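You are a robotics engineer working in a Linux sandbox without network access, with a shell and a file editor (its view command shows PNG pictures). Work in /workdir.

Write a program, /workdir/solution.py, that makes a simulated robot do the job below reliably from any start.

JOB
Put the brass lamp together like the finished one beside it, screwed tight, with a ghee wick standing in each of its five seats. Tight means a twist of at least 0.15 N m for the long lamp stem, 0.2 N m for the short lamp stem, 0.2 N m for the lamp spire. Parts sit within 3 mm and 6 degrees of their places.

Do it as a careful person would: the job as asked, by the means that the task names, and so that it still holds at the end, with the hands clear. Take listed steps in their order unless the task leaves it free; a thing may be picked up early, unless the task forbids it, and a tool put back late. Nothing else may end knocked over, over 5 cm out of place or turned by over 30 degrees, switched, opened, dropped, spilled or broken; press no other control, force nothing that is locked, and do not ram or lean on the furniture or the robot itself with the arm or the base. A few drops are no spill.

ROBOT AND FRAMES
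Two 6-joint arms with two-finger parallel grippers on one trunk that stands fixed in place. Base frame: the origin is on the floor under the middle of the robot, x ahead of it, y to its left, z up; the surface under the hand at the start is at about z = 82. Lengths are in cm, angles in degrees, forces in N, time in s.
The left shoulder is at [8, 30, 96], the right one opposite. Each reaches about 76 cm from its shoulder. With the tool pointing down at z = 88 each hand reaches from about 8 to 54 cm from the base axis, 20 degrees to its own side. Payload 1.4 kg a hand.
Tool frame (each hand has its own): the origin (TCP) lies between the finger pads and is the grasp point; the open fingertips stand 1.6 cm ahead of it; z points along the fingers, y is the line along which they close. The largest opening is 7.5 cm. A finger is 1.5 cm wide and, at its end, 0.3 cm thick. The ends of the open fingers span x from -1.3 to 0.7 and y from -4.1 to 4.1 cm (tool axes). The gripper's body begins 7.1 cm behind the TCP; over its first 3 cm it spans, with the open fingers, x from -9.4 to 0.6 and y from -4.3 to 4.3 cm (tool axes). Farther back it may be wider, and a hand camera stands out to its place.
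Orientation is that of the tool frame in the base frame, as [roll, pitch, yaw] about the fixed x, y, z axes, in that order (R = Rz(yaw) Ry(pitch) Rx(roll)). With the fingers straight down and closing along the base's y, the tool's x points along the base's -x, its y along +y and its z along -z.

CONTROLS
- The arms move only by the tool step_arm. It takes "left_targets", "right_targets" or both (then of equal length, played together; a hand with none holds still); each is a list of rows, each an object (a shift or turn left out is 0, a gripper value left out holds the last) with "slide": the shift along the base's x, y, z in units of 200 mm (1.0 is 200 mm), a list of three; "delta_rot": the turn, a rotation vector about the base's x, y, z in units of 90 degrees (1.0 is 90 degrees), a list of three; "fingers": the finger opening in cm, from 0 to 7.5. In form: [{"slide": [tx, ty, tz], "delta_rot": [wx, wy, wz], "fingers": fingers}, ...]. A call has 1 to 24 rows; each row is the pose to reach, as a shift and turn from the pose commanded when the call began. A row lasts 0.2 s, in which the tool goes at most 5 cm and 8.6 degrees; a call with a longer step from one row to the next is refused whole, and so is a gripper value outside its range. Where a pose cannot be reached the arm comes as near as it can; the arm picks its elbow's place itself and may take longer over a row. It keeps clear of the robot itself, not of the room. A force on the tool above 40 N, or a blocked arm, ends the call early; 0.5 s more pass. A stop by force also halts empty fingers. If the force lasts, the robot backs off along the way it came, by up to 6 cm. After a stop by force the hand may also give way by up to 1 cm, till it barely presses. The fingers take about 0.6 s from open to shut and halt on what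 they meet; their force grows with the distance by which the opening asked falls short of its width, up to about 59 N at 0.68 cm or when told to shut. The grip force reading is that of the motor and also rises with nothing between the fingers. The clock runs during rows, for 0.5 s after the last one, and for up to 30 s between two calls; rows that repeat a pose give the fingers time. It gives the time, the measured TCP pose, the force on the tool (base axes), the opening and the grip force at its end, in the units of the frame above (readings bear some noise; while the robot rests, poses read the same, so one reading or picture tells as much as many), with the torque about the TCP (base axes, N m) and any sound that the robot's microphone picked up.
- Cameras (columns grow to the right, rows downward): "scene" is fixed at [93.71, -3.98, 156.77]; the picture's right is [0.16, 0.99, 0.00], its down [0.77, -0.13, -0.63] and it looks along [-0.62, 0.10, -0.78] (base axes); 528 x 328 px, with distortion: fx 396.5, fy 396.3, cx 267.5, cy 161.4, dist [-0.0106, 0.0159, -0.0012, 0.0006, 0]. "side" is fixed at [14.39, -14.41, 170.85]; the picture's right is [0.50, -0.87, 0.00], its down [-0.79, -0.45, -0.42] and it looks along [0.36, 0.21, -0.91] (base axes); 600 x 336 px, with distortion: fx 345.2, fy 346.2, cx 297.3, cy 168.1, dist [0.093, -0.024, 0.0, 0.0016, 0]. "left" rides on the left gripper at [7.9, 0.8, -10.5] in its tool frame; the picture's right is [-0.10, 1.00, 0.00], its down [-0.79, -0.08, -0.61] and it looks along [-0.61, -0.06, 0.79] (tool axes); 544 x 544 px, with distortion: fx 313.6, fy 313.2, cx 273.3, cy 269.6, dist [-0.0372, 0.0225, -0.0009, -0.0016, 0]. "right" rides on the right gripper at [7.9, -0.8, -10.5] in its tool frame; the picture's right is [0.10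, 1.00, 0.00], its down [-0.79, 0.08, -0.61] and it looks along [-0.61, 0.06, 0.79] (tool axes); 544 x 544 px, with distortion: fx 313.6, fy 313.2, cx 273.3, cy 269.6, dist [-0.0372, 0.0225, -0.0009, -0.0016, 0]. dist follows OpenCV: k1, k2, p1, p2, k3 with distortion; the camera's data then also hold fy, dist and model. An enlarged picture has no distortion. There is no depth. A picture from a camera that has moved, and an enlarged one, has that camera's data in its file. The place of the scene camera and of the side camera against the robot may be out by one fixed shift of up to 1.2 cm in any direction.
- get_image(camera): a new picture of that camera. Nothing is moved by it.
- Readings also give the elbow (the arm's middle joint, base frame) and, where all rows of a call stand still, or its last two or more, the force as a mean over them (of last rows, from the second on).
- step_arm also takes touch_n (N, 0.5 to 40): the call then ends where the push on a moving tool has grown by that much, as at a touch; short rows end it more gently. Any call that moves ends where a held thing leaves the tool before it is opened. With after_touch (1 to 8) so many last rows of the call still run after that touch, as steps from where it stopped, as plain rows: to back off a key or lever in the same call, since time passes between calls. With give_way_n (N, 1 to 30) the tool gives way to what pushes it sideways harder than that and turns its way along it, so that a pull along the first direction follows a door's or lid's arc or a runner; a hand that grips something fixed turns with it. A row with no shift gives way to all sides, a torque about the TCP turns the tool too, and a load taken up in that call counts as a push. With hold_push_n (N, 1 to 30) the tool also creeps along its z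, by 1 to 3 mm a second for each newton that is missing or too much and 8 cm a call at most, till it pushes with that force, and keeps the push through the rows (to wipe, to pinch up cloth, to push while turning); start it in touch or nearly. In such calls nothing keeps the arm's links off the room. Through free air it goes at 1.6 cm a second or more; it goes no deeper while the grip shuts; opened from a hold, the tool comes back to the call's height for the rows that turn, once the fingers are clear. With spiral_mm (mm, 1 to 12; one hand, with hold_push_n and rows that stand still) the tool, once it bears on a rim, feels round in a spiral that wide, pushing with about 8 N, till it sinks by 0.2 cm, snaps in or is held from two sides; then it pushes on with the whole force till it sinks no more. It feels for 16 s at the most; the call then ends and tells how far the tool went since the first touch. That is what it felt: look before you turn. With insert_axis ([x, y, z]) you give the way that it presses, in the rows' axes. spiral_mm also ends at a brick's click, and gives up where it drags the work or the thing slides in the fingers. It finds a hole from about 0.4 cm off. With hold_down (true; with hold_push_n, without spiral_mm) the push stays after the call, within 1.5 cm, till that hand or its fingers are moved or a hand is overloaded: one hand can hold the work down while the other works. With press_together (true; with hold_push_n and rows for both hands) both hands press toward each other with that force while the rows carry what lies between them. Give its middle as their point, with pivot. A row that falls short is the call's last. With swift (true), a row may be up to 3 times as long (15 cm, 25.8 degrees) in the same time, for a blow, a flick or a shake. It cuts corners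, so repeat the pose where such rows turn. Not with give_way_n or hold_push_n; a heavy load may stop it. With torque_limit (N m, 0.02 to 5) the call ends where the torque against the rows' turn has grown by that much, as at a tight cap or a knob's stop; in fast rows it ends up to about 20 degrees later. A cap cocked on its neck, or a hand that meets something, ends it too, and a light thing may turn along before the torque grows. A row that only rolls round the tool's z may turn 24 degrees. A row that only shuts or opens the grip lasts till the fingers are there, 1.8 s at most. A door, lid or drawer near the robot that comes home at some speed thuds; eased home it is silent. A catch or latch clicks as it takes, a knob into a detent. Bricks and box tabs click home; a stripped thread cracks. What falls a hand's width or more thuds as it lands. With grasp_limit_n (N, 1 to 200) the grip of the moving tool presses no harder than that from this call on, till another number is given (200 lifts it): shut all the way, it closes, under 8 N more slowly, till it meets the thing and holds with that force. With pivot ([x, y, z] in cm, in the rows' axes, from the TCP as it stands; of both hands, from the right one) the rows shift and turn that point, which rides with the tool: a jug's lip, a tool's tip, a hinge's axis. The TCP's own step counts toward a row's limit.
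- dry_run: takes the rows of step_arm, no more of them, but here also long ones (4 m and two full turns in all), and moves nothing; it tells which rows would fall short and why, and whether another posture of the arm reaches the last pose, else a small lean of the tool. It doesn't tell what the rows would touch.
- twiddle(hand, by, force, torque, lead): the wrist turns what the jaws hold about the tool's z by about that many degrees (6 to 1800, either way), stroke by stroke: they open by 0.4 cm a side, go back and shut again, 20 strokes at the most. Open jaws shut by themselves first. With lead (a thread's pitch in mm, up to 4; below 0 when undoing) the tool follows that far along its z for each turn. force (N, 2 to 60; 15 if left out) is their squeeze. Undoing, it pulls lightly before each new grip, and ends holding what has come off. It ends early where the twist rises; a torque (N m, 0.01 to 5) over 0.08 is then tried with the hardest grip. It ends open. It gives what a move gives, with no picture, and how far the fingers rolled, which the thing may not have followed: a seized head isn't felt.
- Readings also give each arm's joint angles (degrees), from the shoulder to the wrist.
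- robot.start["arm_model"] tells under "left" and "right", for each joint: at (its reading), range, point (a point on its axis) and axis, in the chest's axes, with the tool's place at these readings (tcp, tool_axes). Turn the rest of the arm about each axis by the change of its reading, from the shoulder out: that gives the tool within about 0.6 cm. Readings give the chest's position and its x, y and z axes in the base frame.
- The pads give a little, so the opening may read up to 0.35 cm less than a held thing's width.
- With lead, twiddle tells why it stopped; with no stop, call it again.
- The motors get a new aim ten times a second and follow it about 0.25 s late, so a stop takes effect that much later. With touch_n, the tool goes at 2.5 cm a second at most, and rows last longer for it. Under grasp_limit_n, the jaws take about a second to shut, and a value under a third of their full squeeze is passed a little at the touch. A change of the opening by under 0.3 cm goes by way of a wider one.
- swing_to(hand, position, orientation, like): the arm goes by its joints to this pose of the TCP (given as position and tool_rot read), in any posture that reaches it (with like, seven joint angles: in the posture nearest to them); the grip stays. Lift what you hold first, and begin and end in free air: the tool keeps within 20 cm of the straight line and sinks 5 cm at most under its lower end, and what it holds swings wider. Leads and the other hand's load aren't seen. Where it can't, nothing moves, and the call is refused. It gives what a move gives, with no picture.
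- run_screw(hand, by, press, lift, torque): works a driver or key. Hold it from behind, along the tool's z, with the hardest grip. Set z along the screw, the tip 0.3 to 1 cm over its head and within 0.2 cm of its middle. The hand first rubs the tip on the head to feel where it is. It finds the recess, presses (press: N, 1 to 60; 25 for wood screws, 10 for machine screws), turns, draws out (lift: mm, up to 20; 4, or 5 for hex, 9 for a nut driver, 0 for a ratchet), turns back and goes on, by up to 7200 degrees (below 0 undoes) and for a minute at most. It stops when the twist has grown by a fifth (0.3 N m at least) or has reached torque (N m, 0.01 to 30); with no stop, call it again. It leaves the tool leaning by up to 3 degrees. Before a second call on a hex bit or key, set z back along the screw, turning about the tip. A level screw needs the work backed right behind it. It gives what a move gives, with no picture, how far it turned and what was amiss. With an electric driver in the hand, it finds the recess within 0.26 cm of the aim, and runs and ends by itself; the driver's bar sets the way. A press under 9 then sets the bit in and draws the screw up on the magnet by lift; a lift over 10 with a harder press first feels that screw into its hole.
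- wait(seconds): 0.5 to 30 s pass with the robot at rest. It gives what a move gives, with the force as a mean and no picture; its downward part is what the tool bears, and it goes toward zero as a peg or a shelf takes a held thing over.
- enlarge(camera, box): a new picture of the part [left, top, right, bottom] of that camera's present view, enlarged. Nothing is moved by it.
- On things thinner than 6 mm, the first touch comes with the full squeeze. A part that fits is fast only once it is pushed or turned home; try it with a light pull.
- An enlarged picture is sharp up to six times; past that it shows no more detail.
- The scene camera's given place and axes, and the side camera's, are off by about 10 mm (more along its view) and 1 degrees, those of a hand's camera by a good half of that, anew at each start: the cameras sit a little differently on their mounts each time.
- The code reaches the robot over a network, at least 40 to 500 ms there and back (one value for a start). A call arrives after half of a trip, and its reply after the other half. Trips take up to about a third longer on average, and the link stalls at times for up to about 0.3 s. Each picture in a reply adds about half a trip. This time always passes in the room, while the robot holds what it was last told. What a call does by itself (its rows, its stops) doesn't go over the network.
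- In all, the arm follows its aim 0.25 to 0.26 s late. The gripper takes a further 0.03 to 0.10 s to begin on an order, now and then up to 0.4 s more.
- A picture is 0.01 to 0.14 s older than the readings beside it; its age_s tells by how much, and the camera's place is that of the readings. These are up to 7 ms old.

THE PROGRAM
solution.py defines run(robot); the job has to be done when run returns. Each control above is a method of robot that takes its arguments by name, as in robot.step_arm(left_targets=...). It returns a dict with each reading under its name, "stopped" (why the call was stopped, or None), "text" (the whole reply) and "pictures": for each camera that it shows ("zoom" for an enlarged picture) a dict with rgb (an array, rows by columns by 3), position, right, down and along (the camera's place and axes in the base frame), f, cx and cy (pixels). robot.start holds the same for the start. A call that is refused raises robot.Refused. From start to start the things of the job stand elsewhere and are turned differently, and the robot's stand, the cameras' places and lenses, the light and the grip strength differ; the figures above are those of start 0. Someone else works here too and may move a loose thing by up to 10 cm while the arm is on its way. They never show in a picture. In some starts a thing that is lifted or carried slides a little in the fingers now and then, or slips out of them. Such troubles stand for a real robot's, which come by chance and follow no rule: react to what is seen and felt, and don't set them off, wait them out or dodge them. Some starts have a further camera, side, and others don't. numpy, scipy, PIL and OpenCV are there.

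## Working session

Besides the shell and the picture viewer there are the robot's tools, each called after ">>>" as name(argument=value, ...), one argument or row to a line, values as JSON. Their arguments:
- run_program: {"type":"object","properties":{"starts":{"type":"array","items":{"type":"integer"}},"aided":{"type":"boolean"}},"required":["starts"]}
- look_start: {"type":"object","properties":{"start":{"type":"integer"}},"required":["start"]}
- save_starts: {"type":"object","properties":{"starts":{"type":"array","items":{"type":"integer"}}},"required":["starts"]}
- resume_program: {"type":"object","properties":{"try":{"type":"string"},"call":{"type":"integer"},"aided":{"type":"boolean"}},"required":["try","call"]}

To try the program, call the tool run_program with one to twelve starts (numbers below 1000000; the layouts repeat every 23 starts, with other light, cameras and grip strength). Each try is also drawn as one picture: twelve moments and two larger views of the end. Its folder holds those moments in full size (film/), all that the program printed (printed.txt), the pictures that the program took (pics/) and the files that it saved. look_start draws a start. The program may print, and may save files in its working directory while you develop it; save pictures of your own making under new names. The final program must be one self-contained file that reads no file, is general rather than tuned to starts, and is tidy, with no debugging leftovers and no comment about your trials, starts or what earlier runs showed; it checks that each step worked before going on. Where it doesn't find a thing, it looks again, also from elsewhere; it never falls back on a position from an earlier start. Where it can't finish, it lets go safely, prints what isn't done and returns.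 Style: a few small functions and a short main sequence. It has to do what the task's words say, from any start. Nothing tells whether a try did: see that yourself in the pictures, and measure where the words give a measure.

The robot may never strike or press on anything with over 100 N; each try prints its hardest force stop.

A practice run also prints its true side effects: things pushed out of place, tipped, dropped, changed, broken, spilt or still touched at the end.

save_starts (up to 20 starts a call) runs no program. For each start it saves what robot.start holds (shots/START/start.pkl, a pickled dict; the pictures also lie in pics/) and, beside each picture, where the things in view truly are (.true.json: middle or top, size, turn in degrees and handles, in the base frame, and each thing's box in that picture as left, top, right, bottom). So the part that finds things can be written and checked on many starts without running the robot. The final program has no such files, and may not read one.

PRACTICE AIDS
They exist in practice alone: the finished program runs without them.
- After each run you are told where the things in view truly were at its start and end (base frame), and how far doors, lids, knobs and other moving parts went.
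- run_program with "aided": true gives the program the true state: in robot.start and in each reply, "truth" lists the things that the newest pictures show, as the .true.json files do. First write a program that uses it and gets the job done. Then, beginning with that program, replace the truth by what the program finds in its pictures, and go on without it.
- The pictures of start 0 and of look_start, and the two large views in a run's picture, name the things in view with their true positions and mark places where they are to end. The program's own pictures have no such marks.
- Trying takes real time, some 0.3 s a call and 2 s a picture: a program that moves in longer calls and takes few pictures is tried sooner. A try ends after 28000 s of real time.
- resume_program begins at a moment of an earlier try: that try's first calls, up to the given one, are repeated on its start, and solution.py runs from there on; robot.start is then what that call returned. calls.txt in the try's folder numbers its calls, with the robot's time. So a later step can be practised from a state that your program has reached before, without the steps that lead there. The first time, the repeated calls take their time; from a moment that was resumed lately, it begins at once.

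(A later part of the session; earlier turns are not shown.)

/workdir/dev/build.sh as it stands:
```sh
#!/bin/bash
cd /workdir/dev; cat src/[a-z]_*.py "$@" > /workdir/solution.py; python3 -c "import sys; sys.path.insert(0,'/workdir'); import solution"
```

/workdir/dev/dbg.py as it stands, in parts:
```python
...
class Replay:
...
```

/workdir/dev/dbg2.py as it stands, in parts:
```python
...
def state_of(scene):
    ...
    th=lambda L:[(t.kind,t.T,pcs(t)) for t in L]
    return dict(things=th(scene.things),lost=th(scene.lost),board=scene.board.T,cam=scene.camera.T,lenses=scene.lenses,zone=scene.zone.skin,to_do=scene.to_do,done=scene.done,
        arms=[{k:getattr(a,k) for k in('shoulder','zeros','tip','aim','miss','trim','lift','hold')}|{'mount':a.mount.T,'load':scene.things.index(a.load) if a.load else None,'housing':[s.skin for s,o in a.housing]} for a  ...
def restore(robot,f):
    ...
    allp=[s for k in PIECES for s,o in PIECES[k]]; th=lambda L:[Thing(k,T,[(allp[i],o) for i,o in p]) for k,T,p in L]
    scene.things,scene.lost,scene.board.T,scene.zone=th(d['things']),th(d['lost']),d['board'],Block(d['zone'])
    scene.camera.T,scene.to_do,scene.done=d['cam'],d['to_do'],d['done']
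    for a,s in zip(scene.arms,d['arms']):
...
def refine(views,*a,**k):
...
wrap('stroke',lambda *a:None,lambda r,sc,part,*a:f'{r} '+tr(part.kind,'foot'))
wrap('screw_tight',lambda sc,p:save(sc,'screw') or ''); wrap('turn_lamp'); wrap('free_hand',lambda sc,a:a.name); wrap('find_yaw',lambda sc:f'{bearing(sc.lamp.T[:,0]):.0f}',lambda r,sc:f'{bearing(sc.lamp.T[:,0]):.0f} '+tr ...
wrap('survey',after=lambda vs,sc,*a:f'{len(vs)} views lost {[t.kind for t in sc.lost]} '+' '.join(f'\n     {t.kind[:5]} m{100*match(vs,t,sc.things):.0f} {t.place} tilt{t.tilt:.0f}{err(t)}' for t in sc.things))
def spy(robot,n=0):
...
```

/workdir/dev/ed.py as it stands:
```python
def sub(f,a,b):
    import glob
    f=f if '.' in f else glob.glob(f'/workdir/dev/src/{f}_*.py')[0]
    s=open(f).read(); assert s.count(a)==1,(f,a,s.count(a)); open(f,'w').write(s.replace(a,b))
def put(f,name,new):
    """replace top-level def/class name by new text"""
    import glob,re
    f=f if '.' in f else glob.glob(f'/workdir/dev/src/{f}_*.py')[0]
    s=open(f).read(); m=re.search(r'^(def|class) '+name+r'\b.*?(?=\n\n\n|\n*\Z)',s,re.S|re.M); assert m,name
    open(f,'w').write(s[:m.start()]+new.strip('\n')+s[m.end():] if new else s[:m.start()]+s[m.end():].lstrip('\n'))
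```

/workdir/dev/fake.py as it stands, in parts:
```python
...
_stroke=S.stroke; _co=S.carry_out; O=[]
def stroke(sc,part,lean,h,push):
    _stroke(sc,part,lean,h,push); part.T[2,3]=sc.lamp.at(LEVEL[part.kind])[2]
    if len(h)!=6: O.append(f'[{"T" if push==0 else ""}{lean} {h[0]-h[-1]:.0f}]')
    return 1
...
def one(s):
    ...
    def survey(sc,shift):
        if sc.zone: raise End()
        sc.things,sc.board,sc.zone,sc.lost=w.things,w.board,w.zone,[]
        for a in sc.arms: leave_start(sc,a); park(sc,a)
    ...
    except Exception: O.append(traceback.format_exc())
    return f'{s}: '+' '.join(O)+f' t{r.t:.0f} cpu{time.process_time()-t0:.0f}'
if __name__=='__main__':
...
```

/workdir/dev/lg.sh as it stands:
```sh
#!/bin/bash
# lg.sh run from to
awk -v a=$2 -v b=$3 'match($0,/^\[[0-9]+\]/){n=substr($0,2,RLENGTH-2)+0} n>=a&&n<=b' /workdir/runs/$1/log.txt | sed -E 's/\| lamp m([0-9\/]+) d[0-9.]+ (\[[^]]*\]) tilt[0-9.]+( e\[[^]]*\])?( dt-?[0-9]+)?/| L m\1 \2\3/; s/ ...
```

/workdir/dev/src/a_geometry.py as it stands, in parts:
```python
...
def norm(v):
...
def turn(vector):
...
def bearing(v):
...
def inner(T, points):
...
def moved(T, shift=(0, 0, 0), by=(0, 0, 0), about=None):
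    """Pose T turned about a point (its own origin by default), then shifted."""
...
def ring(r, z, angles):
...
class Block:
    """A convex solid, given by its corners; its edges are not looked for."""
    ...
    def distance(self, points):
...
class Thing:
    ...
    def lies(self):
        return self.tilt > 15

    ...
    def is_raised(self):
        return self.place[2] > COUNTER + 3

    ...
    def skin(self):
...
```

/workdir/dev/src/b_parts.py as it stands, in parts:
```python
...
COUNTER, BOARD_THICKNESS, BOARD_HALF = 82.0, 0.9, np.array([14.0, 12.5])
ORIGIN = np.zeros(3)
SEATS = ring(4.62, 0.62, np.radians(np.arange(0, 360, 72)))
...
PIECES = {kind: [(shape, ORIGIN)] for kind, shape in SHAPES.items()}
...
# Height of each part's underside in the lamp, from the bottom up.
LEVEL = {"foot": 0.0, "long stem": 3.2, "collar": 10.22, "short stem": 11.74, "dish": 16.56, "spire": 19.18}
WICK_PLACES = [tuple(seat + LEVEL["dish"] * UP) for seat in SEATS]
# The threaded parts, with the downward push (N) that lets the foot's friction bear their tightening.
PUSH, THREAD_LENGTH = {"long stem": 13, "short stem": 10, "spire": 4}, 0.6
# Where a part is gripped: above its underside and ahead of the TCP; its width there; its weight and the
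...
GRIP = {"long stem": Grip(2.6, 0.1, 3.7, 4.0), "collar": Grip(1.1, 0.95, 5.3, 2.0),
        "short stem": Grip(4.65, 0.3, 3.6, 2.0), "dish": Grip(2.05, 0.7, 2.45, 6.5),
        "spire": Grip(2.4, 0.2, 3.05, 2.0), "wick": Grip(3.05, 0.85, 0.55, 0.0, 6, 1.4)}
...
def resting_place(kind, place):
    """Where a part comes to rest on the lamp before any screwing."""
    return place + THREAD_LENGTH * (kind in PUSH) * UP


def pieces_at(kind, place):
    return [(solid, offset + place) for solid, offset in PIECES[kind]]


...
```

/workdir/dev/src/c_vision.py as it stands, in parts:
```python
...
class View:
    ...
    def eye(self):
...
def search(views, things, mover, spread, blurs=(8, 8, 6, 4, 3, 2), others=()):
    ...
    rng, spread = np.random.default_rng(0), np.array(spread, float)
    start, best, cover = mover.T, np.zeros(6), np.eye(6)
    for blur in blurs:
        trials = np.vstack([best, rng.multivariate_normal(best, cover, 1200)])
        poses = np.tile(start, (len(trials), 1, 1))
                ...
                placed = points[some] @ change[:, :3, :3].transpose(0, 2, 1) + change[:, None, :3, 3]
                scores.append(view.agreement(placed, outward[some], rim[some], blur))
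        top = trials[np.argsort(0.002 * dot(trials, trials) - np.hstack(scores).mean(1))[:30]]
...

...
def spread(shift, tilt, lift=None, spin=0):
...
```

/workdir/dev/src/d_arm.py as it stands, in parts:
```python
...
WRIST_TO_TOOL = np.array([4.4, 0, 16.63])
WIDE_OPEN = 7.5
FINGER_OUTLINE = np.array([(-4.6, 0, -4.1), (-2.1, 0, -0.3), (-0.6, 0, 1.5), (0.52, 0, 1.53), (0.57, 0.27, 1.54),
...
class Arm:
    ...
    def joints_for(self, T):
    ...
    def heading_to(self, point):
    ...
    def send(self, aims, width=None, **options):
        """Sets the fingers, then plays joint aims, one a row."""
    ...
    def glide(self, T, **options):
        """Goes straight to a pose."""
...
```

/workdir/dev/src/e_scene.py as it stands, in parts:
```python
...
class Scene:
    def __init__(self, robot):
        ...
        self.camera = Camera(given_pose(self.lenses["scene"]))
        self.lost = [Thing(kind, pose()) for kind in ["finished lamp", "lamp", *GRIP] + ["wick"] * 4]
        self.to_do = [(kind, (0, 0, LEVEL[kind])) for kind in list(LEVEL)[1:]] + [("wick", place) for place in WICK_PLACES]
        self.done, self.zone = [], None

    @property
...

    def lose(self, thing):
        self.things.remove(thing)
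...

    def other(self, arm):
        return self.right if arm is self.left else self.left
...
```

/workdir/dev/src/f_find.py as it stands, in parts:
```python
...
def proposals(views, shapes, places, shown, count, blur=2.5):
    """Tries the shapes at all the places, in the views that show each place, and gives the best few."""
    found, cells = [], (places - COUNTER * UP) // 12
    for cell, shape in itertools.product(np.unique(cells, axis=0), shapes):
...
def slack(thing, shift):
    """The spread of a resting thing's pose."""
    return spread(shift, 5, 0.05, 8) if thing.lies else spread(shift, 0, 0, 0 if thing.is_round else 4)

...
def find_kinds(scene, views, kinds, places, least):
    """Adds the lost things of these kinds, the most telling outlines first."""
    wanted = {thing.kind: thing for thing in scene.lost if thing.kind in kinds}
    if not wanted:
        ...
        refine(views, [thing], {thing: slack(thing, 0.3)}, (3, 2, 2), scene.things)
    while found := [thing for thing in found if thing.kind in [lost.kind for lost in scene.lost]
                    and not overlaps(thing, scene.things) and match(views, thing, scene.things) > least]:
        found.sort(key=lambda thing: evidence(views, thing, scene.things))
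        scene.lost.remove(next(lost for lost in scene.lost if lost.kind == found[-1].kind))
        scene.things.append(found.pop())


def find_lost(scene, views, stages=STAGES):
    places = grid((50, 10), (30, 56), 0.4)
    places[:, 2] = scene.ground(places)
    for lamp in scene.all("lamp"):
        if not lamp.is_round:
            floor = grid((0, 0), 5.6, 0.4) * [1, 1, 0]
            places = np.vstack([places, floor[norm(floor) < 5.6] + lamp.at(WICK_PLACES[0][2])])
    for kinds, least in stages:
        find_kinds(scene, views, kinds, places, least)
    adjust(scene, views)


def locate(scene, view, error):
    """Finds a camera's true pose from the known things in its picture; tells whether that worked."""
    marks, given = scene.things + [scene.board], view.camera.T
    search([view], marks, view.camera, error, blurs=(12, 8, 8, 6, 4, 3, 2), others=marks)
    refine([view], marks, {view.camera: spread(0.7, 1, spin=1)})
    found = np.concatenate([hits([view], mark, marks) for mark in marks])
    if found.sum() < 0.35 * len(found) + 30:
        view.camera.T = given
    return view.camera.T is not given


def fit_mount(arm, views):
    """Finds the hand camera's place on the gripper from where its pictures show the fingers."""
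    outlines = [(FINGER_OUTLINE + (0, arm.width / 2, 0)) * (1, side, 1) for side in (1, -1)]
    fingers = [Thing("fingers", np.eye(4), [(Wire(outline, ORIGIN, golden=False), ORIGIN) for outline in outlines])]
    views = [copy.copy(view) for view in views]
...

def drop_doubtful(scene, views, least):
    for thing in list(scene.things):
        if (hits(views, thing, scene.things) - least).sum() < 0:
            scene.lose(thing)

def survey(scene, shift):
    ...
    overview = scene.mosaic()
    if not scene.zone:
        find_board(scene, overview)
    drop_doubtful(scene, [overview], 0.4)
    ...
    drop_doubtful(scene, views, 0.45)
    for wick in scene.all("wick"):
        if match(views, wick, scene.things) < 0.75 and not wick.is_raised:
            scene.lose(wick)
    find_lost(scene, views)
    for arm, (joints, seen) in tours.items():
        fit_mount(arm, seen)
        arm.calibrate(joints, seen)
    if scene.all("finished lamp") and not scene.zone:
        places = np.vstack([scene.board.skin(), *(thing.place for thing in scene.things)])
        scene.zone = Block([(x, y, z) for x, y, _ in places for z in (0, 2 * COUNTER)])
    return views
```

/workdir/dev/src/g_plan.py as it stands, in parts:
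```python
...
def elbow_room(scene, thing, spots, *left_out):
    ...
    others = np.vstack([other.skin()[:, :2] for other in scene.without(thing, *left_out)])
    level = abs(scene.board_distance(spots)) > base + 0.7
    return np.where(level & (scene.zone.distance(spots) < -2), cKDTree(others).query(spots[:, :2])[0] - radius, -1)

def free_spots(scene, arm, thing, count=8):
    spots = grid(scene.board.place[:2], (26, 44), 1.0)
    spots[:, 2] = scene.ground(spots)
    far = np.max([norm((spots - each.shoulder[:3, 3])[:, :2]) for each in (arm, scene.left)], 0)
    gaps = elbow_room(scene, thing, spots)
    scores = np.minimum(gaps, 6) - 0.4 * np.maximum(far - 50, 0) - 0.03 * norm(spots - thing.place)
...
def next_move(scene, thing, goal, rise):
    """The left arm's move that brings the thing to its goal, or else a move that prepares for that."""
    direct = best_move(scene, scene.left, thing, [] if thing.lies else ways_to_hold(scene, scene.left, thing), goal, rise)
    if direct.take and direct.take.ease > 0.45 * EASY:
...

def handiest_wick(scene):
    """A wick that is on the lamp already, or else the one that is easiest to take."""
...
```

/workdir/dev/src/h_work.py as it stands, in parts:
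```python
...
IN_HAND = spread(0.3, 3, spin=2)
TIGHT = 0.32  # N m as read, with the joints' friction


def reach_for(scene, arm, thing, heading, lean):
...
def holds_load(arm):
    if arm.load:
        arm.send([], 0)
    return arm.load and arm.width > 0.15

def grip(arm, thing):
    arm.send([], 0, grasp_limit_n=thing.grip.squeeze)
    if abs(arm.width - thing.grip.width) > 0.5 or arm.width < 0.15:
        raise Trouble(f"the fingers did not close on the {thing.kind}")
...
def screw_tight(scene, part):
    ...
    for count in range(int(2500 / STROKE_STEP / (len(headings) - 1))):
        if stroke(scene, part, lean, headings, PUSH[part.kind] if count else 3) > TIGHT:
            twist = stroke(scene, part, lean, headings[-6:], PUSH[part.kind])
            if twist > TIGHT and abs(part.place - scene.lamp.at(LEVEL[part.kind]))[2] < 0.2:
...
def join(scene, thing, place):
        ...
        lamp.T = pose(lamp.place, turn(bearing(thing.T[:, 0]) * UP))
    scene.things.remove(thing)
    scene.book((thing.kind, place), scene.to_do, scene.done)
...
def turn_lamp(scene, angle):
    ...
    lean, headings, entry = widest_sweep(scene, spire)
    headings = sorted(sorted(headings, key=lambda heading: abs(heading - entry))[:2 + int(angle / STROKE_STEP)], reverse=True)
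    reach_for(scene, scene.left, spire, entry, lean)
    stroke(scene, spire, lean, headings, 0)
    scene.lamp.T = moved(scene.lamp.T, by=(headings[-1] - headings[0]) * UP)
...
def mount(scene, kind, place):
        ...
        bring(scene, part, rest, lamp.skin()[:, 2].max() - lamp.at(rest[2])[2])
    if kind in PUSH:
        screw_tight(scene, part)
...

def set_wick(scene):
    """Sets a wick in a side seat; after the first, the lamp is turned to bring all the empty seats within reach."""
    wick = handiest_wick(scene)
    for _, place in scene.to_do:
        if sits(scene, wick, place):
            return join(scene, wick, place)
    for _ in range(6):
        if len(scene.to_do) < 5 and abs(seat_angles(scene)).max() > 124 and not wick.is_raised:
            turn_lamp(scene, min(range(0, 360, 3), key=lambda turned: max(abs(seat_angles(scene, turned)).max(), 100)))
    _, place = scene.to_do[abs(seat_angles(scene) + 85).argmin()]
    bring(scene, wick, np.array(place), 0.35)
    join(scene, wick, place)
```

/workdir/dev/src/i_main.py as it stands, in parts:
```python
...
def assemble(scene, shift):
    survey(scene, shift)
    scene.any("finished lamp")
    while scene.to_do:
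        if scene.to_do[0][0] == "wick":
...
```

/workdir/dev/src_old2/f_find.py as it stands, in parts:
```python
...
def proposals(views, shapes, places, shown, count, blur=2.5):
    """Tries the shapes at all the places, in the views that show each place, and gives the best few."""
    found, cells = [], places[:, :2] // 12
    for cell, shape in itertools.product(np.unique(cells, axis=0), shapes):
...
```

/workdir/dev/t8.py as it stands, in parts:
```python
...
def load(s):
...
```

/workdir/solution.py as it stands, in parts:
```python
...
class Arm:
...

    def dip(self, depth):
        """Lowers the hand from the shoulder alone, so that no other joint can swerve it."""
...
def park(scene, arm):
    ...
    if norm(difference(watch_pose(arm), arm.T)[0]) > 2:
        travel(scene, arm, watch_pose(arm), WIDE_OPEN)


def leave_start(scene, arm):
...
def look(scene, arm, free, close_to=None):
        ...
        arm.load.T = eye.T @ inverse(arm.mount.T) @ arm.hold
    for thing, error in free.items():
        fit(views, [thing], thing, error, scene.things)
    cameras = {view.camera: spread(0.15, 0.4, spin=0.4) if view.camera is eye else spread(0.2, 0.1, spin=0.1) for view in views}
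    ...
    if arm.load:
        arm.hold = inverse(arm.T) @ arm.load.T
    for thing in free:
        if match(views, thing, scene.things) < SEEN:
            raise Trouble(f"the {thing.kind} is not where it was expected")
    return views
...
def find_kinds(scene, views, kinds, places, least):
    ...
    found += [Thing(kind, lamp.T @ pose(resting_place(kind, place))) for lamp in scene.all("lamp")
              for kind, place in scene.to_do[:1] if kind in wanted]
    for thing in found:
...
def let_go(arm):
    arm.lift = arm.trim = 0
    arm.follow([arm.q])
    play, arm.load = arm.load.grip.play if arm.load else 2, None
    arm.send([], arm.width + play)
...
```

```bash
cd /workdir/dev && cat > /tmp/e.py <<'EOF'
import sys,re; sys.path.insert(0,'/workdir/dev')
from ed import *
sub('e','''    for thing, error in free.items():
        fit(views, [thing], thing, error, scene.things)''','''    for thing, error in free.items():
        fit(views[:1] if thing is arm.load else views, [thing], thing, error, scene.things)''')
sub('e','''        arm.hold = inverse(arm.T) @ arm.load.T
''','''        arm.hold = inverse(arm.T) @ arm.load.T
        if abs(outer(arm.hold, arm.load.grip.height * UP)[1]) > 0.6:
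            raise Trouble(f"the {arm.load.kind} is not between the fingers")
''')
sub('e','''        travel(scene, arm, watch_pose(arm), WIDE_OPEN)
''','''        travel(scene, arm, watch_pose(arm), WIDE_OPEN)
        arm.relax()
''')
sub('d','''    def dip(self, depth):''','''    def relax(self):
        """Aims at where the arm is, so that it neither pushes nor lifts."""
        self.lift = self.trim = 0
        self.follow([self.q])

    def dip(self, depth):''')
sub('h','''    arm.lift = arm.trim = 0
    arm.follow([arm.q])
''','''    arm.relax()
''')
sub('f','for kind, place in scene.to_do[:1] if kind in wanted]','for kind, place in scene.to_do if kind in wanted and kind == scene.to_do[0][0]]')
sub('/workdir/dev/dbg.py','''            s.i+=1
''','''            while name!='step_arm' and s.i+1<len(s.log) and s.log[s.i+1][0]=='step_arm': s.i+=1
            if name=='step_arm' and s.i+1<len(s.log) and (s.log[s.i+1][0]!=name or set(k)!=set(s.log[s.i+1][1]) or len([*k.values()][0])==1<len([*s.log[s.i+1][1].values()][0])-2): return s.log[max(j for j in range(s.i+1) if s.log[j][0] in('start',name))][2]
            s.i+=1
''')
open('/workdir/dev/rp.py','w').write('''
import sys; sys.path.insert(0,'/workdir')
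import solution as S
from solution import *
os.makedirs('/tmp/rp',exist_ok=True); os.chdir('/tmp/rp'); open('log.txt','w')
def at(run,state,call=None):
    call=state if call is None else call
    r=Replay(run); r.i=call
    for n,k,a in r.log[:call+1]: r.start={**r.start,**a} if state is not None else r.start
    r=spy(r,call); sc=restore(r,f'/workdir/runs/{run}/state{state}.pkl') if state is not None else Scene(r)
    for a in sc.arms: a.has_moved=state is not None
    return sc
''')
EOF
python3 /tmp/e.py; ./build.sh dbg.py dbg2.py exp7.py; cat > /tmp/r.py <<'EOF'
import sys; sys.path.insert(0,'/workdir/dev')
from rp import *
sc=at('018_start59',763,732)
_p=S.proposals
def pr(v,sh,pl,*a,**k):
    r=_p(v,sh,pl,*a,**k); print(len(v),len(pl),(pl[:,2]>90).sum(),'%.0f'%sh[0].tilt,[t.place.round(1).tolist() for t in r if t.place[2]>90]); return r
S.proposals=pr
vs=S.survey(sc,3); print(open('log.txt').read())
for k,p in sc.to_do:
    w=Thing('wick',sc.lamp.T@pose(p)); o=[sc.lamp]; search(vs,[w],w,slack(w,.3),blurs=(2.5,1.5),others=o); refine(vs,[w],{w:slack(w,.3)},(3,2,2),o)
    print(w.place,match(vs,w,o),overlaps(w,o),[(len(hits([v],w,o)),round(match([v],w,o),2)) for v in vs])
EOF
python3 /tmp/r.py
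```

```text
1 1034 439 0 [[52.3, 35.7, 99.2], [52.3, 31.7, 99.2], [49.5, 27.7, 99.2], [44.3, 28.9, 99.2], [42.3, 34.5, 99.2]]
1 1034 439 30 [[52.4, 36.3, 99.7], [47.2, 38.7, 99.7], [42.2, 36.0, 99.7], [42.2, 33.2, 99.7]]
1 1034 439 90 [[47.2, 38.8, 100.3], [51.6, 36.5, 100.3], [51.6, 29.3, 100.3]]
1 1034 439 117 [[52.8, 34.9, 100.8], [47.6, 37.3, 100.8], [49.6, 26.8, 100.8], [44.4, 28.4, 100.8], [42.4, 32.8, 100.8]]
11 1225 533 0 [[43.1, 35.8, 99.2], [46.7, 32.2, 99.2], [49.5, 27.8, 99.2], [44.3, 29.0, 99.2]]
11 1225 533 30 [[47.9, 38.6, 99.7]]
11 1225 533 90 [[47.3, 38.6, 100.3], [47.4, 33.2, 100.3]]
11 1225 533 117 [[47.4, 37.8, 100.8]]
11 1225 533 0 [[43.1, 35.8, 99.2], [46.7, 32.2, 99.2], [49.5, 27.8, 99.2], [44.3, 29.0, 99.2]]
11 1225 533 30 [[47.9, 38.6, 99.7]]
11 1225 533 90 [[47.3, 38.6, 100.3], [47.4, 33.2, 100.3]]
11 1225 533 117 [[47.4, 37.8, 100.8]]
[732] survey 
[765]   -> survey 11 views lost ['wick'] 
     lamp m67 [47.5  32.96 82.  ] tilt0 e[0.1  2.26 0.  ] dt0 
     finis m56 [52.87 52.63 82.  ] tilt0 e[ 0.55  2.2  -0.  ] dt0 
     wick m93 [ 36.08 -12.74  83.63] tilt119 e[-0.83  2.21  0.04] dt2 
     wick m68 [32.63 -4.92 82.9 ] tilt0 e[-0.67  2.38  0.05] dt0

[44.44 29.76 99.18] 0.20816326530612245 True [(70, np.float64(0.36)), (0, np.float64(0.0)), (0, np.float64(0.0)), (2, np.float64(0.0)), (0, np.float64(0.0)), (0, np.float64(0.0)), (0, np.float64(0.0)), (45, np.float64(0.2)), (42, np.float64(0.1)), (42, np.float64(0.0)), (44, np.float64(0.3))]
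[48.75 28.41 99.18] 0.2787878787878788 False [(58, np.float64(0.16)), (0, np.float64(0.0)), (0, np.float64(0.0)), (0, np.float64(0.0)), (0, np.float64(0.0)), (0, np.float64(0.0)), (0, np.float64(0.0)), (0, np.float64(0.0)), (43, np.float64(0.51)), (43, np.float64(0.26)), (21, np.float64(0.16))]
[43.5  35.64 99.18] 0.42217484008528783 False [(52, np.float64(0.21)), (54, np.float64(0.54)), (51, np.float64(0.63)), (35, np.float64(0.77)), (45, np.float64(0.64)), (48, np.float64(0.25)), (0, np.float64(0.0)), (50, np.float64(0.28)), (42, np.float64(0.4)), (41, np.float64(0.54)), (51, np.float64(0.1))]
```

```bash
cd /workdir && cat > /tmp/v.py <<'EOF'
import sys; sys.path.insert(0,'/workdir')
from solution import *
ims=[]
for r,ns in (('018_start59',(729,730,731)),('018_start67',range(842,850))):
    L=load_rec(f'/workdir/runs/{r}/rec.pkl')
    for n in ns:
        if L[n][0]!='step_arm':
            im=list(L[n][2]['pictures'].values())[0]['rgb'][...,::-1]; ims.append(cv2.resize(im,None,fx=330/im.shape[0],fy=330/im.shape[0],interpolation=cv2.INTER_AREA)[:,-430:][:,:330])
mont(ims,3)
EOF
python3 /tmp/v.py
```

```text
(no output)
```

View /workdir/pics/m.png

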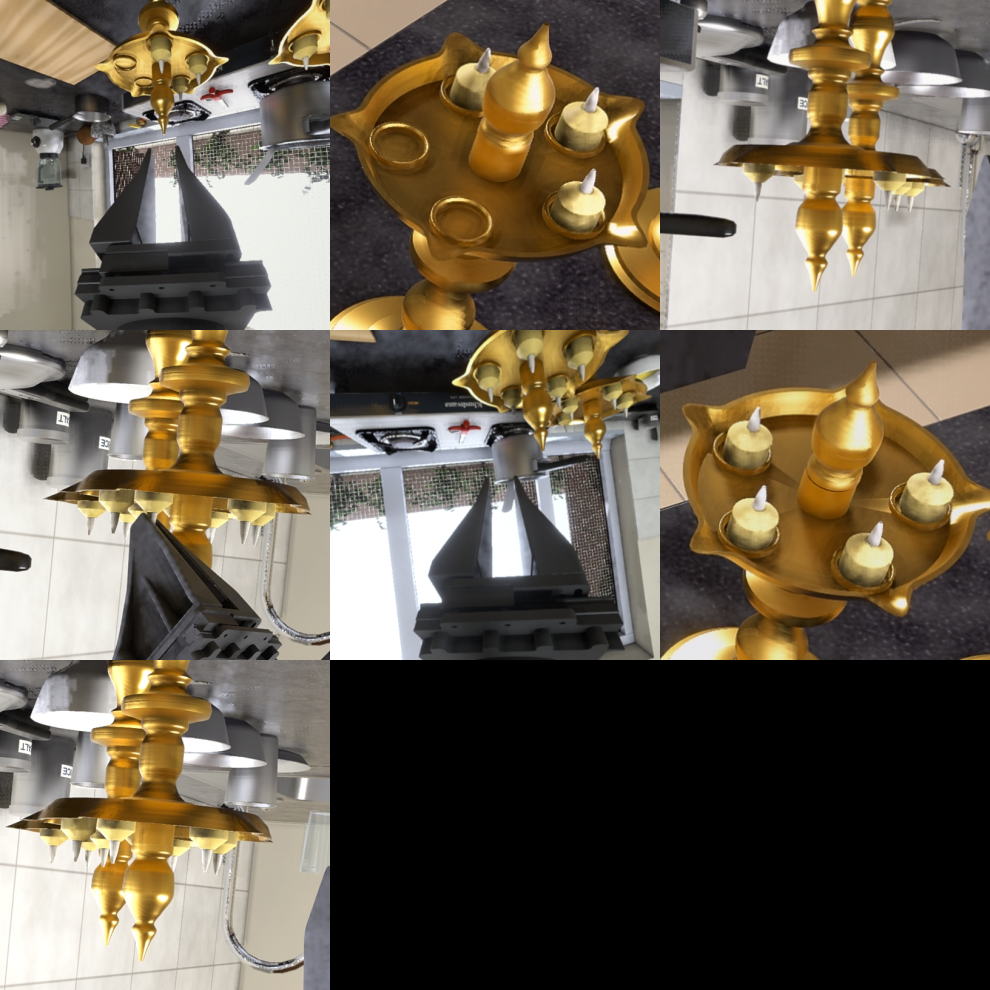

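```bash
cd /workdir/dev && cat > /tmp/r.py <<'EOF'
import sys; sys.path.insert(0,'/workdir/dev')
from rp import *
for run,ns in(('018_start59',(637,699)),('018_start67',(654,691,746,776,806))):
  for n in ns:
    sc=at(run,n,n-3); sc.lamp.pieces=sum(itertools.starmap(pieces_at,sc.done[:5]),PIECES['foot'])
    vs=S.look(sc,sc.left,{sc.lamp:slack(sc.lamp,.3)},sc.lamp.at(17.18)); o=f'{n} '
    for p in WICK_PLACES:
        w=Thing('wick',sc.lamp.T@pose(p)); refine(vs,[w],{w:spread(.15,1,.1)},(5,3,2),sc.things)
        o+=f"| {'X' if ('wick',p) in sc.done else '-'} {100*match(vs,w,sc.things):.0f} ("+' '.join(f'{100*match([v],w,sc.things):.0f}/{len(hits([v],w,sc.things))}' for v in vs)+f') z{(w.place-outer(sc.lamp.T,p))[2]:.2f}'
    print(o)
EOF
python3 /tmp/r.py; ./lg.sh 018_start67 467 548 170 | grep -E "l\|"; python3 t14.py 018_start67 100 117 | cut -c1-120 | head -8
```

```text
637 | X 81 (74/78 94/71 12/9) z0.06| - 21 (23/60 26/43 12/43) z0.04| - 20 (31/71 14/66 12/40) z-0.01| - 13 (15/67 15/66 5/42) z0.02| - 16 (18/40 17/66 15/40) z-0.01
699 | X 76 (44/21 82/62 79/43) z0.04| X 85 (75/65 95/73 20/7) z0.07| - 21 (22/55 30/53 7/41) z0.04| - 23 (32/63 17/65 18/39) z0.02| - 16 (14/58 22/63 8/40) z-0.01
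654 | - 27 (31/67 29/66 17/41) z-0.01| - 16 (16/68 16/67 14/42) z0.00| - 17 (27/37 15/65 11/45) z-0.03| - 19 (30/69 9/68 4/9) z0.00| - 20 (17/47 20/40 23/44) z-0.01
691 | - 21 (28/68 19/62 12/40) z-0.02| - 20 (28/69 10/63 21/42) z0.01| - 14 (20/44 11/64 11/45) z-0.00| X 70 (62/77 80/71 20/9) z0.07| - 20 (17/59 22/40 20/44) z-0.02
746 | - 8 (5/64 0/0 13/45) z-0.05| - 14 (17/69 12/64 12/41) z-0.03| - 15 (17/65 13/63 18/40) z0.00| X 85 (74/46 91/67 86/44) z0.05| X 76 (75/73 86/70 12/12) z0.07
776 | X 87 (89/64 0/0 85/46) z0.06| - 18 (32/62 9/68 12/42) z-0.01| - 20 (20/59 16/61 25/40) z0.01| X 79 (70/30 88/67 73/44) z0.04| X 72 (63/63 89/70 12/12) z0.06
806 | X 72 (70/70 0/0 76/46) z0.05| X 80 (77/71 86/66 74/43) z0.06| - 19 (28/64 15/67 10/40) z0.00| X 81 (69/39 94/67 70/44) z0.05| X 71 (60/67 91/70 8/12) z0.07
[471] l| dish m79/70/62 d0.38 [ 41.06 22.71 104.64] tilt0.9 e[ 0.41 -0.72 0.04] dt-0 | L m66/86/81 [41.28 22.18 82. ] e[ 0.28 -0.72 0. ] hold[-0.14 0.02 0.5 ]
[477] l| dish m78/70/69 d0.14 [ 41.28 22.35 102.72] tilt0.3 e[ 0.42 -0.76 0.12] dt0 | L m72/88/60 [41.29 22.14 82. ] e[ 0.29 -0.76 0. ] hold[-0.13 0.03 0.49]
[486] l| dish m80/68/70 d0.04 [ 41.18 22.15 102.72] tilt0.2 e[ 0.42 -0.75 0.12] dt0 | L m69/84/63 [41.28 22.13 82. ] e[ 0.28 -0.77 0. ] hold[-0.13 0.03 0.49]
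[490] l| dish m80/70/81 d0.15 [ 41.32 22.08 101.85] tilt1.8 e[ 0.39 -0.73 0.15] dt1 | L m62/92/65 [41.27 22.12 82. ] e[ 0.27 -0.78 0. ] hold[-0.13 0.03 0.49]
[494] l| dish m76/65/66 d0.09 [41.41 22.16 98.66] tilt0.5 e[ 0.43 -0.75 0.16] dt-1 | L m60/76/63 [41.28 22.11 82. ] e[ 0.28 -0.79 0. ] hold[-0.13 0.03 0.5 ]
[500] l| L m58/79/68 [41.23 22.14 82. ] e[ 0.23 -0.76 0. ] | dish m78/73/68 d0.07 [41.38 22.17 98.6 ] tilt0.3 e[ 0.32 -0.74 0.1 ] dt0
[502] l| spire m89 d0.02 [33.48 3.38 82.9 ] tilt0.0 e[ 0.38 -0.82 0. ] dt0
[504] l| spire m85 d0.01 [33.46 3.37 82.9 ] tilt0.0 e[ 0.36 -0.83 0. ] dt0
[506] l| spire m86 d0.02 [33.45 3.39 82.9 ] tilt0.0 e[ 0.35 -0.81 0. ] dt0
[516] l| spire m74/64/76 d0.08 [ 41.06 22.39 104.13] tilt1.2 e[ 0.31 -0.86 0.13] dt0 | L m81/67/59 [41.32 22.15 82. ] e[ 0.32 -0.75 0. ] hold[-0.21 0.01 0.13]
[523] l| spire m77/75/79 d0.04 [ 41.29 22.14 102.73] tilt0.3 e[ 0.37 -0.84 0.13] dt0 | L m81/72/54 [41.36 22.17 82. ] e[ 0.36 -0.73 0. ] hold[-0.19 0.02 0.13]
[527] l| spire m79/78/77 d0.12 [ 41.37 22.1 101.79] tilt0.1 e[ 0.37 -0.8 0.09] dt0 | L m75/71/50 [41.38 22.17 82. ] e[ 0.38 -0.73 0. ] hold[-0.19 0.01 0.13]
[532] l| spire m84 d0.05 [ 41.33 22.13 101.79] tilt0.5 e[ 0.35 -0.78 0.09] dt0
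[534] l| spire m90 d0.07 [ 41.25 22.14 101.79] tilt0.5 e[ 0.28 -0.77 0.09] dt0
[536] l| spire m97 d0.01 [ 41.27 22.14 101.79] tilt0.5 e[ 0.3 -0.77 0.09] dt0
[544] l| L m71 [41.39 22.16 82. ] e[ 0.39 -0.74 0. ] | spire m91 d0.13 [ 41.22 22.02 101.81] tilt0.3 e[ 0.23 -0.87 0.11] dt0
018_start67
104 19 -80.21 -79.35 -0.26 | +69.71 +69.70 -0.11 | -63.28 -63.94 +1.11 | -28.33 -25.46 -1.80 | +53.40 +51.91 +0.16
106 5 +0.88 +0.39 +0.24 | +7.25 +6.82 +0.32 | +2.96 +2.50 +1.58 | -9.11 -9.34 -1.57 | -1.43 -0.79 -0.47
108 3 -0.24 -0.04 +0.04 | +6.04 +6.05 +0.31 | -2.95 -2.17 +0.80 | -4.21 -3.99 -1.79 | +0.47 +0.09 -0.09
110 1 -0.04 -0.05 +0.05 | +2.52 +2.47 +0.36 | -1.70 -1.63 +0.73 | -0.69 -1.54 -0.95 | +0.09 +0.08 -0.08
111 1 -0.02 +0.02 -0.00 | -2.02 -0.33 -1.32 | +1.64 +1.40 +0.97 | -0.12 -0.55 -0.52 | -0.44 -0.24 -0.27
112 1 +0.01 -0.02 +0.03 | -0.14 +0.03 -1.49 | -0.33 +0.06 +0.58 | +0.25 +0.21 -0.48 | +0.26 +0.11 -0.12
113 1 -0.01 +0.05 -0.03 | -0.12 -0.06 -1.55 | -0.46 -0.48 +0.61 | -0.32 +0.34 -1.14 | +0.07 +0.09 -0.14
```

```bash
cd /workdir/dev && cat > /tmp/e.py <<'EOF'
import sys,re; sys.path.insert(0,'/workdir/dev')
from ed import *
# bookkeeping
sub('b','''WICK_PLACES = [tuple(seat + LEVEL["dish"] * UP) for seat in SEATS]
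''','''WICK_PLACES = [tuple(seat + (LEVEL["dish"] + 0.04) * UP) for seat in SEATS]
STEPS = [(kind, (0, 0, LEVEL[kind])) for kind in LEVEL] + [("wick", place) for place in WICK_PLACES]
''')
sub('b','"foot": 0.0, "long stem": 3.2','"long stem": 3.2')
f='/workdir/dev/src/b_parts.py'; s=open(f).read(); open(f,'w').write(s[:s.index('def pieces_at')]+'''def lamp_pieces(steps):
    return PIECES["foot"] + [(solid, offset + place) for kind, place in steps for solid, offset in PIECES[kind]]


PIECES["finished lamp"] = lamp_pieces(STEPS)
''')
sub('e','''        self.lost = [Thing(kind, pose()) for kind in ["finished lamp", "lamp", *GRIP] + ["wick"] * 4]
        self.to_do = [(kind, (0, 0, LEVEL[kind])) for kind in list(LEVEL)[1:]] + [("wick", place) for place in WICK_PLACES]
        self.done, self.zone = [], None
''','''        self.done, self.zone, self.home = [], None, None

    @property
    def to_do(self):
        return [step for step in STEPS if step not in self.done]

    @property
    def lost(self):
        """The kinds of which things are missing."""
        needed = collections.Counter(["finished lamp", "lamp"] + [kind for kind, _ in self.to_do])
        return list(needed - collections.Counter(thing.kind for thing in self.things))
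''')
f='/workdir/dev/src/e_scene.py'; s=open(f).read(); open(f,'w').write(s[:s.index('    def lose(self')]+'''    def book(self, step, is_done):
        self.done = [other for other in self.done if other != step] + [step] * bool(is_done)
        self.lamp.pieces = lamp_pieces(self.done)

    def sits(self, thing, place):
        return norm(inner(self.lamp.T, thing.place) - place) < 0.29 and thing.tilt < 6

'''+s[s.index('    def other(self'):])
sub('f','wanted = {thing.kind: thing for thing in scene.lost if thing.kind in kinds}','wanted = {kind: Thing(kind, pose(), PIECES.get(kind, lamp_pieces(scene.done))) for kind in scene.lost if kind in kinds}')
sub('f','for kind, place in scene.to_do if kind in wanted and kind == scene.to_do[0][0]]','for kind, place in scene.to_do[:1] if kind in wanted and kind != "wick"]')
sub('f','thing.kind in [lost.kind for lost in scene.lost]','thing.kind in scene.lost')
sub('f','''        scene.lost.remove(next(lost for lost in scene.lost if lost.kind == found[-1].kind))
''','')
put('f','find_lost','''
def find_lost(scene, views, stages=STAGES):
    places = grid((50, 10), (30, 56), 0.4)
    places[:, 2] = scene.ground(places)
    for kinds, least in stages:
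        find_kinds(scene, views, kinds, places, least)
    adjust(scene, views)


def check_seats(scene):
    """Books each seat as filled or empty by what close pictures of the dish show."""
    views = look(scene, scene.left, {scene.lamp: slack(scene.lamp, 0.3)}, scene.lamp.at(LEVEL["dish"]))
    for place in WICK_PLACES:
        wick = Thing("wick", scene.lamp.T @ pose(place))
        scene.book(("wick", place), False)
        refine(views, [wick], {wick: spread(0.2, 3, 0.1)}, (5, 3, 2), scene.things)
        scene.book(("wick", place), match(views, wick, scene.things) > 0.45 and scene.sits(wick, place))
    return views


def search_dish(scene):
    """Looks into the dish for wicks, in their seats or not."""
    spire = Thing("spire", pose(scene.lamp.at(LEVEL["spire"])))
    travel(scene, scene.left, stand_off(grip_pose(spire, scene.left.heading_to(spire.place), 50), 1.5))
    views, floor = check_seats(scene), grid((0, 0), 5.8, 0.2) * [1, 1, 0]
    find_kinds(scene, views[:2], ["wick"], floor[abs(norm(floor) - 3.9) < 1.9] + scene.lamp.at(WICK_PLACES[0][2]), 0.55)
''')
put('f','drop_doubtful','''
def drop_doubtful(scene, views, least):
    scene.things = [thing for thing in scene.things if (hits(views, thing, scene.things) - least).sum() >= 0]
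''')
sub('f','''    for wick in scene.all("wick"):
        if match(views, wick, scene.things) < 0.75 and not wick.is_raised:
            scene.lose(wick)
    find_lost(scene, views)
''','''    scene.things = scene.without(*(wick for wick in scene.all("wick") if wick.is_raised or match(views, wick, scene.things) < 0.75))
    find_lost(scene, views, STAGES[:-1])
''')
sub('f','''    if scene.all("finished lamp") and not scene.zone:
        places = np.vstack([scene.board.skin(), *(thing.place for thing in scene.things)])
        scene.zone = Block([(x, y, z) for x, y, _ in places for z in (0, 2 * COUNTER)])
''','''    if len(scene.done) >= len(LEVEL):
        search_dish(scene)
    find_lost(scene, views, STAGES[-1:])
    scene.home = scene.lamp.place.copy()
    places = np.vstack([scene.board.skin(), scene.any("finished lamp")[0].place, *(thing.place for thing in scene.things)])
    scene.zone = scene.zone or Block([(x, y, z) for x, y, _ in places for z in (0, 2 * COUNTER)])
''')
sub('f','''    if not scene.zone:
        find_board''','''    if not scene.things:
        find_board''')
sub('f','cells = [], (places - COUNTER * UP) // 12','cells = [], places[:, :2] // 12')
sub('f','''return spread(shift, 5, 0.05, 8) if thing.lies else spread(shift, 0, 0, 0 if thing.is_round else 4)''','''if thing.is_raised:
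        return spread(shift, 5, 0.15, 8)
    return spread(shift, 5, 0.05, 8) if thing.tilt > 3 else spread(shift, 0, 0, 0 if thing.is_round else 4)''')
sub('a','return self.tilt > 15','return self.tilt > 50')
sub('a','return self.place[2] > COUNTER + 3','return self.skin()[:, 2].min() > COUNTER + 2')
sub('c','''    start, best, cover = mover.T, np.zeros(6), np.eye(6)
''','''    start, best, cover = mover.T, np.zeros(6), np.eye(6)
    yellower = not (mover in things and mover.kind == "wick" and mover.is_raised)
''')
sub('c','outward[some], rim[some], blur)','outward[some], rim[some] & yellower, blur)')
sub('g','[] if thing.lies else ways_to_hold(scene, scene.left, thing)','ways_to_hold(scene, scene.left, thing) * bool(thing.tilt < 12)')
sub('i','    scene.any("finished lamp")\n','')
sub('i','scene.lose(thing)','scene.things.remove(thing)')
put('h','sits','')
put('h','join','''
def join(scene, part, place):
    """Checks that the part sits in its place; from then on it is a piece of the lamp."""
    lamp = scene.lamp
    look(scene, scene.left, {lamp: slack(lamp, 0.3), part: spread(0.2, 3, spin=3)}, lamp.at(place[2]))
    if not scene.sits(part, place):
        raise Trouble(f"the {part.kind} does not sit in its place")
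    if not part.is_round:
        lamp.T = pose(lamp.place, turn(bearing(part.T[:, 0]) * UP))
    scene.things.remove(part)
    scene.book((part.kind, place), True)
''')
put('h','set_wick','''
def set_wick(scene):
    """Sets a wick in a side seat; after the first, the lamp is turned to bring all the empty seats within reach."""
    wick, empty = handiest_wick(scene), len(scene.to_do)
    for _ in range(6):
        if empty < 5 and abs(seat_angles(scene)).max() > 124 and not wick.is_raised:
            turn_lamp(scene, min(range(0, 360, 3), key=lambda turned: max(abs(seat_angles(scene, turned)).max(), 100)))
    _, place = scene.to_do[abs(seat_angles(scene) + 85).argmin()]
    bring(scene, wick, np.array(place), 0.3)
    scene.things.remove(wick)
    check_seats(scene)
    if len(scene.to_do) >= empty:
        raise Trouble("a wick does not stand in its seat")
''')
# drift
open('/workdir/dev/src/g_plan.py','a').write('''

def homeward(scene):
    """A small shift that undoes the lamp's creeping and keeps it clear of the finished lamp and within easy reach."""
    spots = scene.lamp.place + np.vstack([ORIGIN, *(ring(r, 0, np.arange(0, 6.2, 0.4)) for r in (0.7, 1.4))])
    gaps = elbow_room(scene, Thing("foot", scene.lamp.T), spots, scene.lamp)
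    apart, far = norm(spots - scene.any("finished lamp")[0].place), norm((spots - scene.left.shoulder[:3, 3])[:, :2])
    scores = 3 * np.minimum(gaps, 3) + 2 * np.minimum(apart, 21) - np.maximum(far, 50) - 0.8 * norm(spots - scene.home)
    return spots[scores.argmax()] - scene.lamp.place
''')
sub('g','''    level = abs(scene.board_distance(spots)) > base + 0.7
    return np.where(level & (scene.zone.distance(spots) < -2), cKDTree(others).query(spots[:, :2])[0] - radius, -1)''','''    brink = abs(scene.board_distance(spots)) - base - 0.7
    return np.where(brink > 0, cKDTree(others).query(spots[:, :2])[0] - radius, brink)''')
sub('g','''    spots[:, 2] = scene.ground(spots)
''','''    spots[:, 2] = scene.ground(spots)
    spots = spots[scene.zone.distance(spots) < -2]
''')
put('h','stroke','''
def stroke(scene, part, lean, headings, push, shift=ORIGIN):
    """Turns a part on the lamp clockwise through the headings; gives the twist that this took at the end."""
    arm, lamp = scene.left, scene.lamp
    arm.glide(grip_pose(part, headings[0], lean))
    look(scene, arm, {lamp: slack(lamp, 0.3), part: spread(0.3, 1, 0.1)})
    arm.settle(grip_pose(part, headings[0], lean), 0.3)
    grip(arm, part)
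    arm.lift, hold = -push, inner(arm.T, part.at(part.grip.height))
    poses = map(moved, [grip_pose(part, heading, lean) for heading in headings], np.linspace(0, shift, len(headings)))
    arm.follow([arm.q] + [arm.joints_for(T) for T in poses][1:], rest=3)
    twist, drift = arm.moment[2], (outer(arm.T, hold) - part.place) * [1, 1, 0]
    let_go(arm)
    lamp.T, part.T = moved(lamp.T, drift), pose(part.place + drift)
    return twist
''')
sub('h','headings, PUSH[part.kind] if count else 3)','headings, PUSH if count else 3)')
sub('h','headings[-6:], PUSH[part.kind])','around(headings, entry, 45), PUSH, homeward(scene))')
sub('h','''    headings = sorted(sorted(headings, key=lambda heading: abs(heading - entry))[:2 + int(angle / STROKE_STEP)], reverse=True)
''','''    headings = around(headings, entry, angle)
''')
sub('h','stroke(scene, spire, lean, headings, 0)','stroke(scene, spire, lean, headings, 0, homeward(scene))')
sub('g','def handiest_wick(','''def around(headings, middle, angle):
    """The part of a sweep, this angle wide, that lies nearest to the middle."""
    return sorted(sorted(headings, key=lambda heading: abs(heading - middle))[:1 + round(angle / STROKE_STEP)], reverse=True)


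def handiest_wick(''')
sub('b','''# The threaded parts, with the downward push (N) that lets the foot's friction bear their tightening.
PUSH, THREAD_LENGTH = {"long stem": 13, "short stem": 10, "spire": 4}, 0.6''','''THREADED, THREAD_LENGTH = ("long stem", "short stem", "spire"), 0.6''')
sub('b','(kind in PUSH)','(kind in THREADED)'); sub('h','if kind in PUSH','if kind in THREADED')
sub('h','''TIGHT = 0.32  # N m as read, with the joints' friction
''','''TIGHT = 0.32  # N m as read, with the joints' friction
PUSH = 13  # N down on the lamp, so that the friction under its foot bears that twist
''')
sub('h','''    arm.send([], 0, grasp_limit_n=thing.grip.squeeze)
    if abs(arm.width - thing.grip.width) > 0.5 or arm.width < 0.15:''','''    arm.send([], 0 if thing.lies else SHUT, grasp_limit_n=thing.grip.squeeze)
    if abs(arm.width - thing.grip.width) > 0.5 or arm.width < SHUT + 0.06:''')
sub('h','''        arm.send([], 0)
    return arm.load and arm.width > 0.15''','''        arm.send([], SHUT)
    return arm.load and arm.width > SHUT + 0.06''')
sub('d','WIDE_OPEN = 7.5','SHUT, WIDE_OPEN = 0.22, 7.5')
D='/workdir/dev/dbg2.py'
sub(D,'lost=th(scene.lost),','home=scene.home,'); sub(D,"scene.things,scene.lost,scene.board.T,scene.zone=th(d['things']),th(d['lost']),","scene.things,scene.home,scene.board.T,scene.zone=th(d['things']),d.get('home'),")
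sub(D,"scene.camera.T,scene.to_do,scene.done=d['cam'],d['to_do'],d['done']","scene.camera.T,scene.done=d['cam'],[min(STEPS,key=lambda s:norm(np.subtract(s[1],p))) for k,p in d['done']]")
sub(D,"{[t.kind for t in sc.lost]}","{sc.lost} done {len(sc.done)}")
F='/workdir/dev/fake.py'
sub(F,'''def stroke(sc,part,lean,h,push):
    _stroke(sc,part,lean,h,push);''','''def cs(sc): sc.book(sc.to_do[abs(seat_angles(sc)+85).argmin()],True)
S.check_seats=cs
def stroke(sc,part,lean,h,push,shift=np.array([.3,.5,0])):
    _stroke(sc,part,lean,h,push,shift+[.2,.3,0]);''')
sub(F,'if len(h)!=6:','if len(h)!=7:'); sub(F,'sc.zone,sc.lost=w.things,w.board,w.zone,[]','sc.zone,sc.home=w.things,w.board,w.zone,w.lamp.place.copy(); w.home=sc.home')
sub(F,"f' t{r.t:.0f}","f' {(w.lamp.place-w.home)[:2]} d{norm(w.lamp.place-w.all(\"finished lamp\")[0].place):.1f} b{w.board_distance(w.lamp.place)-5.6:.1f} t{r.t:.0f}")
EOF
python3 /tmp/e.py; ./build.sh dbg.py;  OMP_NUM_THREADS=1 timeout 570 python3 fake.py | sed -E 's/^([0-9]+):.*(OK|!!)/\1: \2/'; ./build.sh dbg.py dbg2.py exp7.py; cat > /tmp/r.py <<'EOF'
import sys; sys.path.insert(0,'/workdir/dev')
from rp import *
sc=at('018_start59',763,728); S.travel=lambda *a:0
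t=time.time();S.search_dish(sc); print(len(sc.done),sc.lost,time.time()-t)
sc.things=sc.without(*sc.all('wick'));sc.robot.r.i=728;S.search_dish(sc); print(len(sc.done),sc.lost,[(t.kind,t.place,t.tilt) for t in sc.things],time.time()-t)
EOF
python3 /tmp/r.py
```

```text
0: OK [ 0.38 -1.28] d20.8 b10.1 t332 cpu12
1: OK [0.22 0.43] d22.8 b10.4 t337 cpu14
2: OK [0.02 0.2 ] d25.5 b7.1 t341 cpu18
3: !!the long stem can't be brought to the lamp ['mount', 'bring'] [0. 0.] d23.2 b9.9 t13 cpu1
4: OK [0.29 0.58] d25.9 b7.6 t381 cpu17
5: OK [ 0.59 -0.91] d20.6 b7.7 t305 cpu11
6: OK [0.26 0.59] d25.3 b6.8 t383 cpu21
7: OK [-0.68 -0.96] d17.9 b3.9 t330 cpu13
8: OK [0.27 0.58] d23.0 b10.5 t387 cpu20
9: !!the left arm has no clear way ['mount', 'screw_tight', 'reach_for', 'travel'] [ 0.88 -0.3 ] d20.6 b5.9 t124 cpu8
10: OK [ 0.3 -1.5] d20.3 b5.8 t332 cpu12
11: OK [-1.25 -1.57] d20.7 b5.4 t365 cpu18
12: OK [0.16 0.44] d21.8 b5.9 t373 cpu16
13: OK [0.2  0.44] d22.8 b11.3 t334 cpu11
14: OK [0.32 0.67] d22.1 b5.3 t380 cpu19
15: OK [-1.21  0.52] d21.3 b9.7 t326 cpu11
16: OK [ 0.54 -0.19] d20.9 b7.2 t329 cpu12
17: OK [ 0.05 -0.85] d20.9 b13.5 t389 cpu20
18: OK [ 0.86 -1.55] d19.9 b7.9 t336 cpu13
19: OK [0.29 0.19] d20.9 b7.5 t312 cpu9
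20: OK [0.27 0.64] d25.8 b8.1 t310 cpu9
21: OK [-0.13 -0.45] d20.6 b9.0 t337 cpu15
22: OK [0.12 0.41] d21.3 b8.6 t389 cpu16
8 [] 6.033117294311523
8 ['wick'] [('lamp', array([47.55, 32.98, 82.  ]), np.float64(6.07130645542613e-06)), ('finished lamp', array([52.87, 52.61, 82.  ]), np.float64(7.353498129988736e-07))] 14.578016519546509
```

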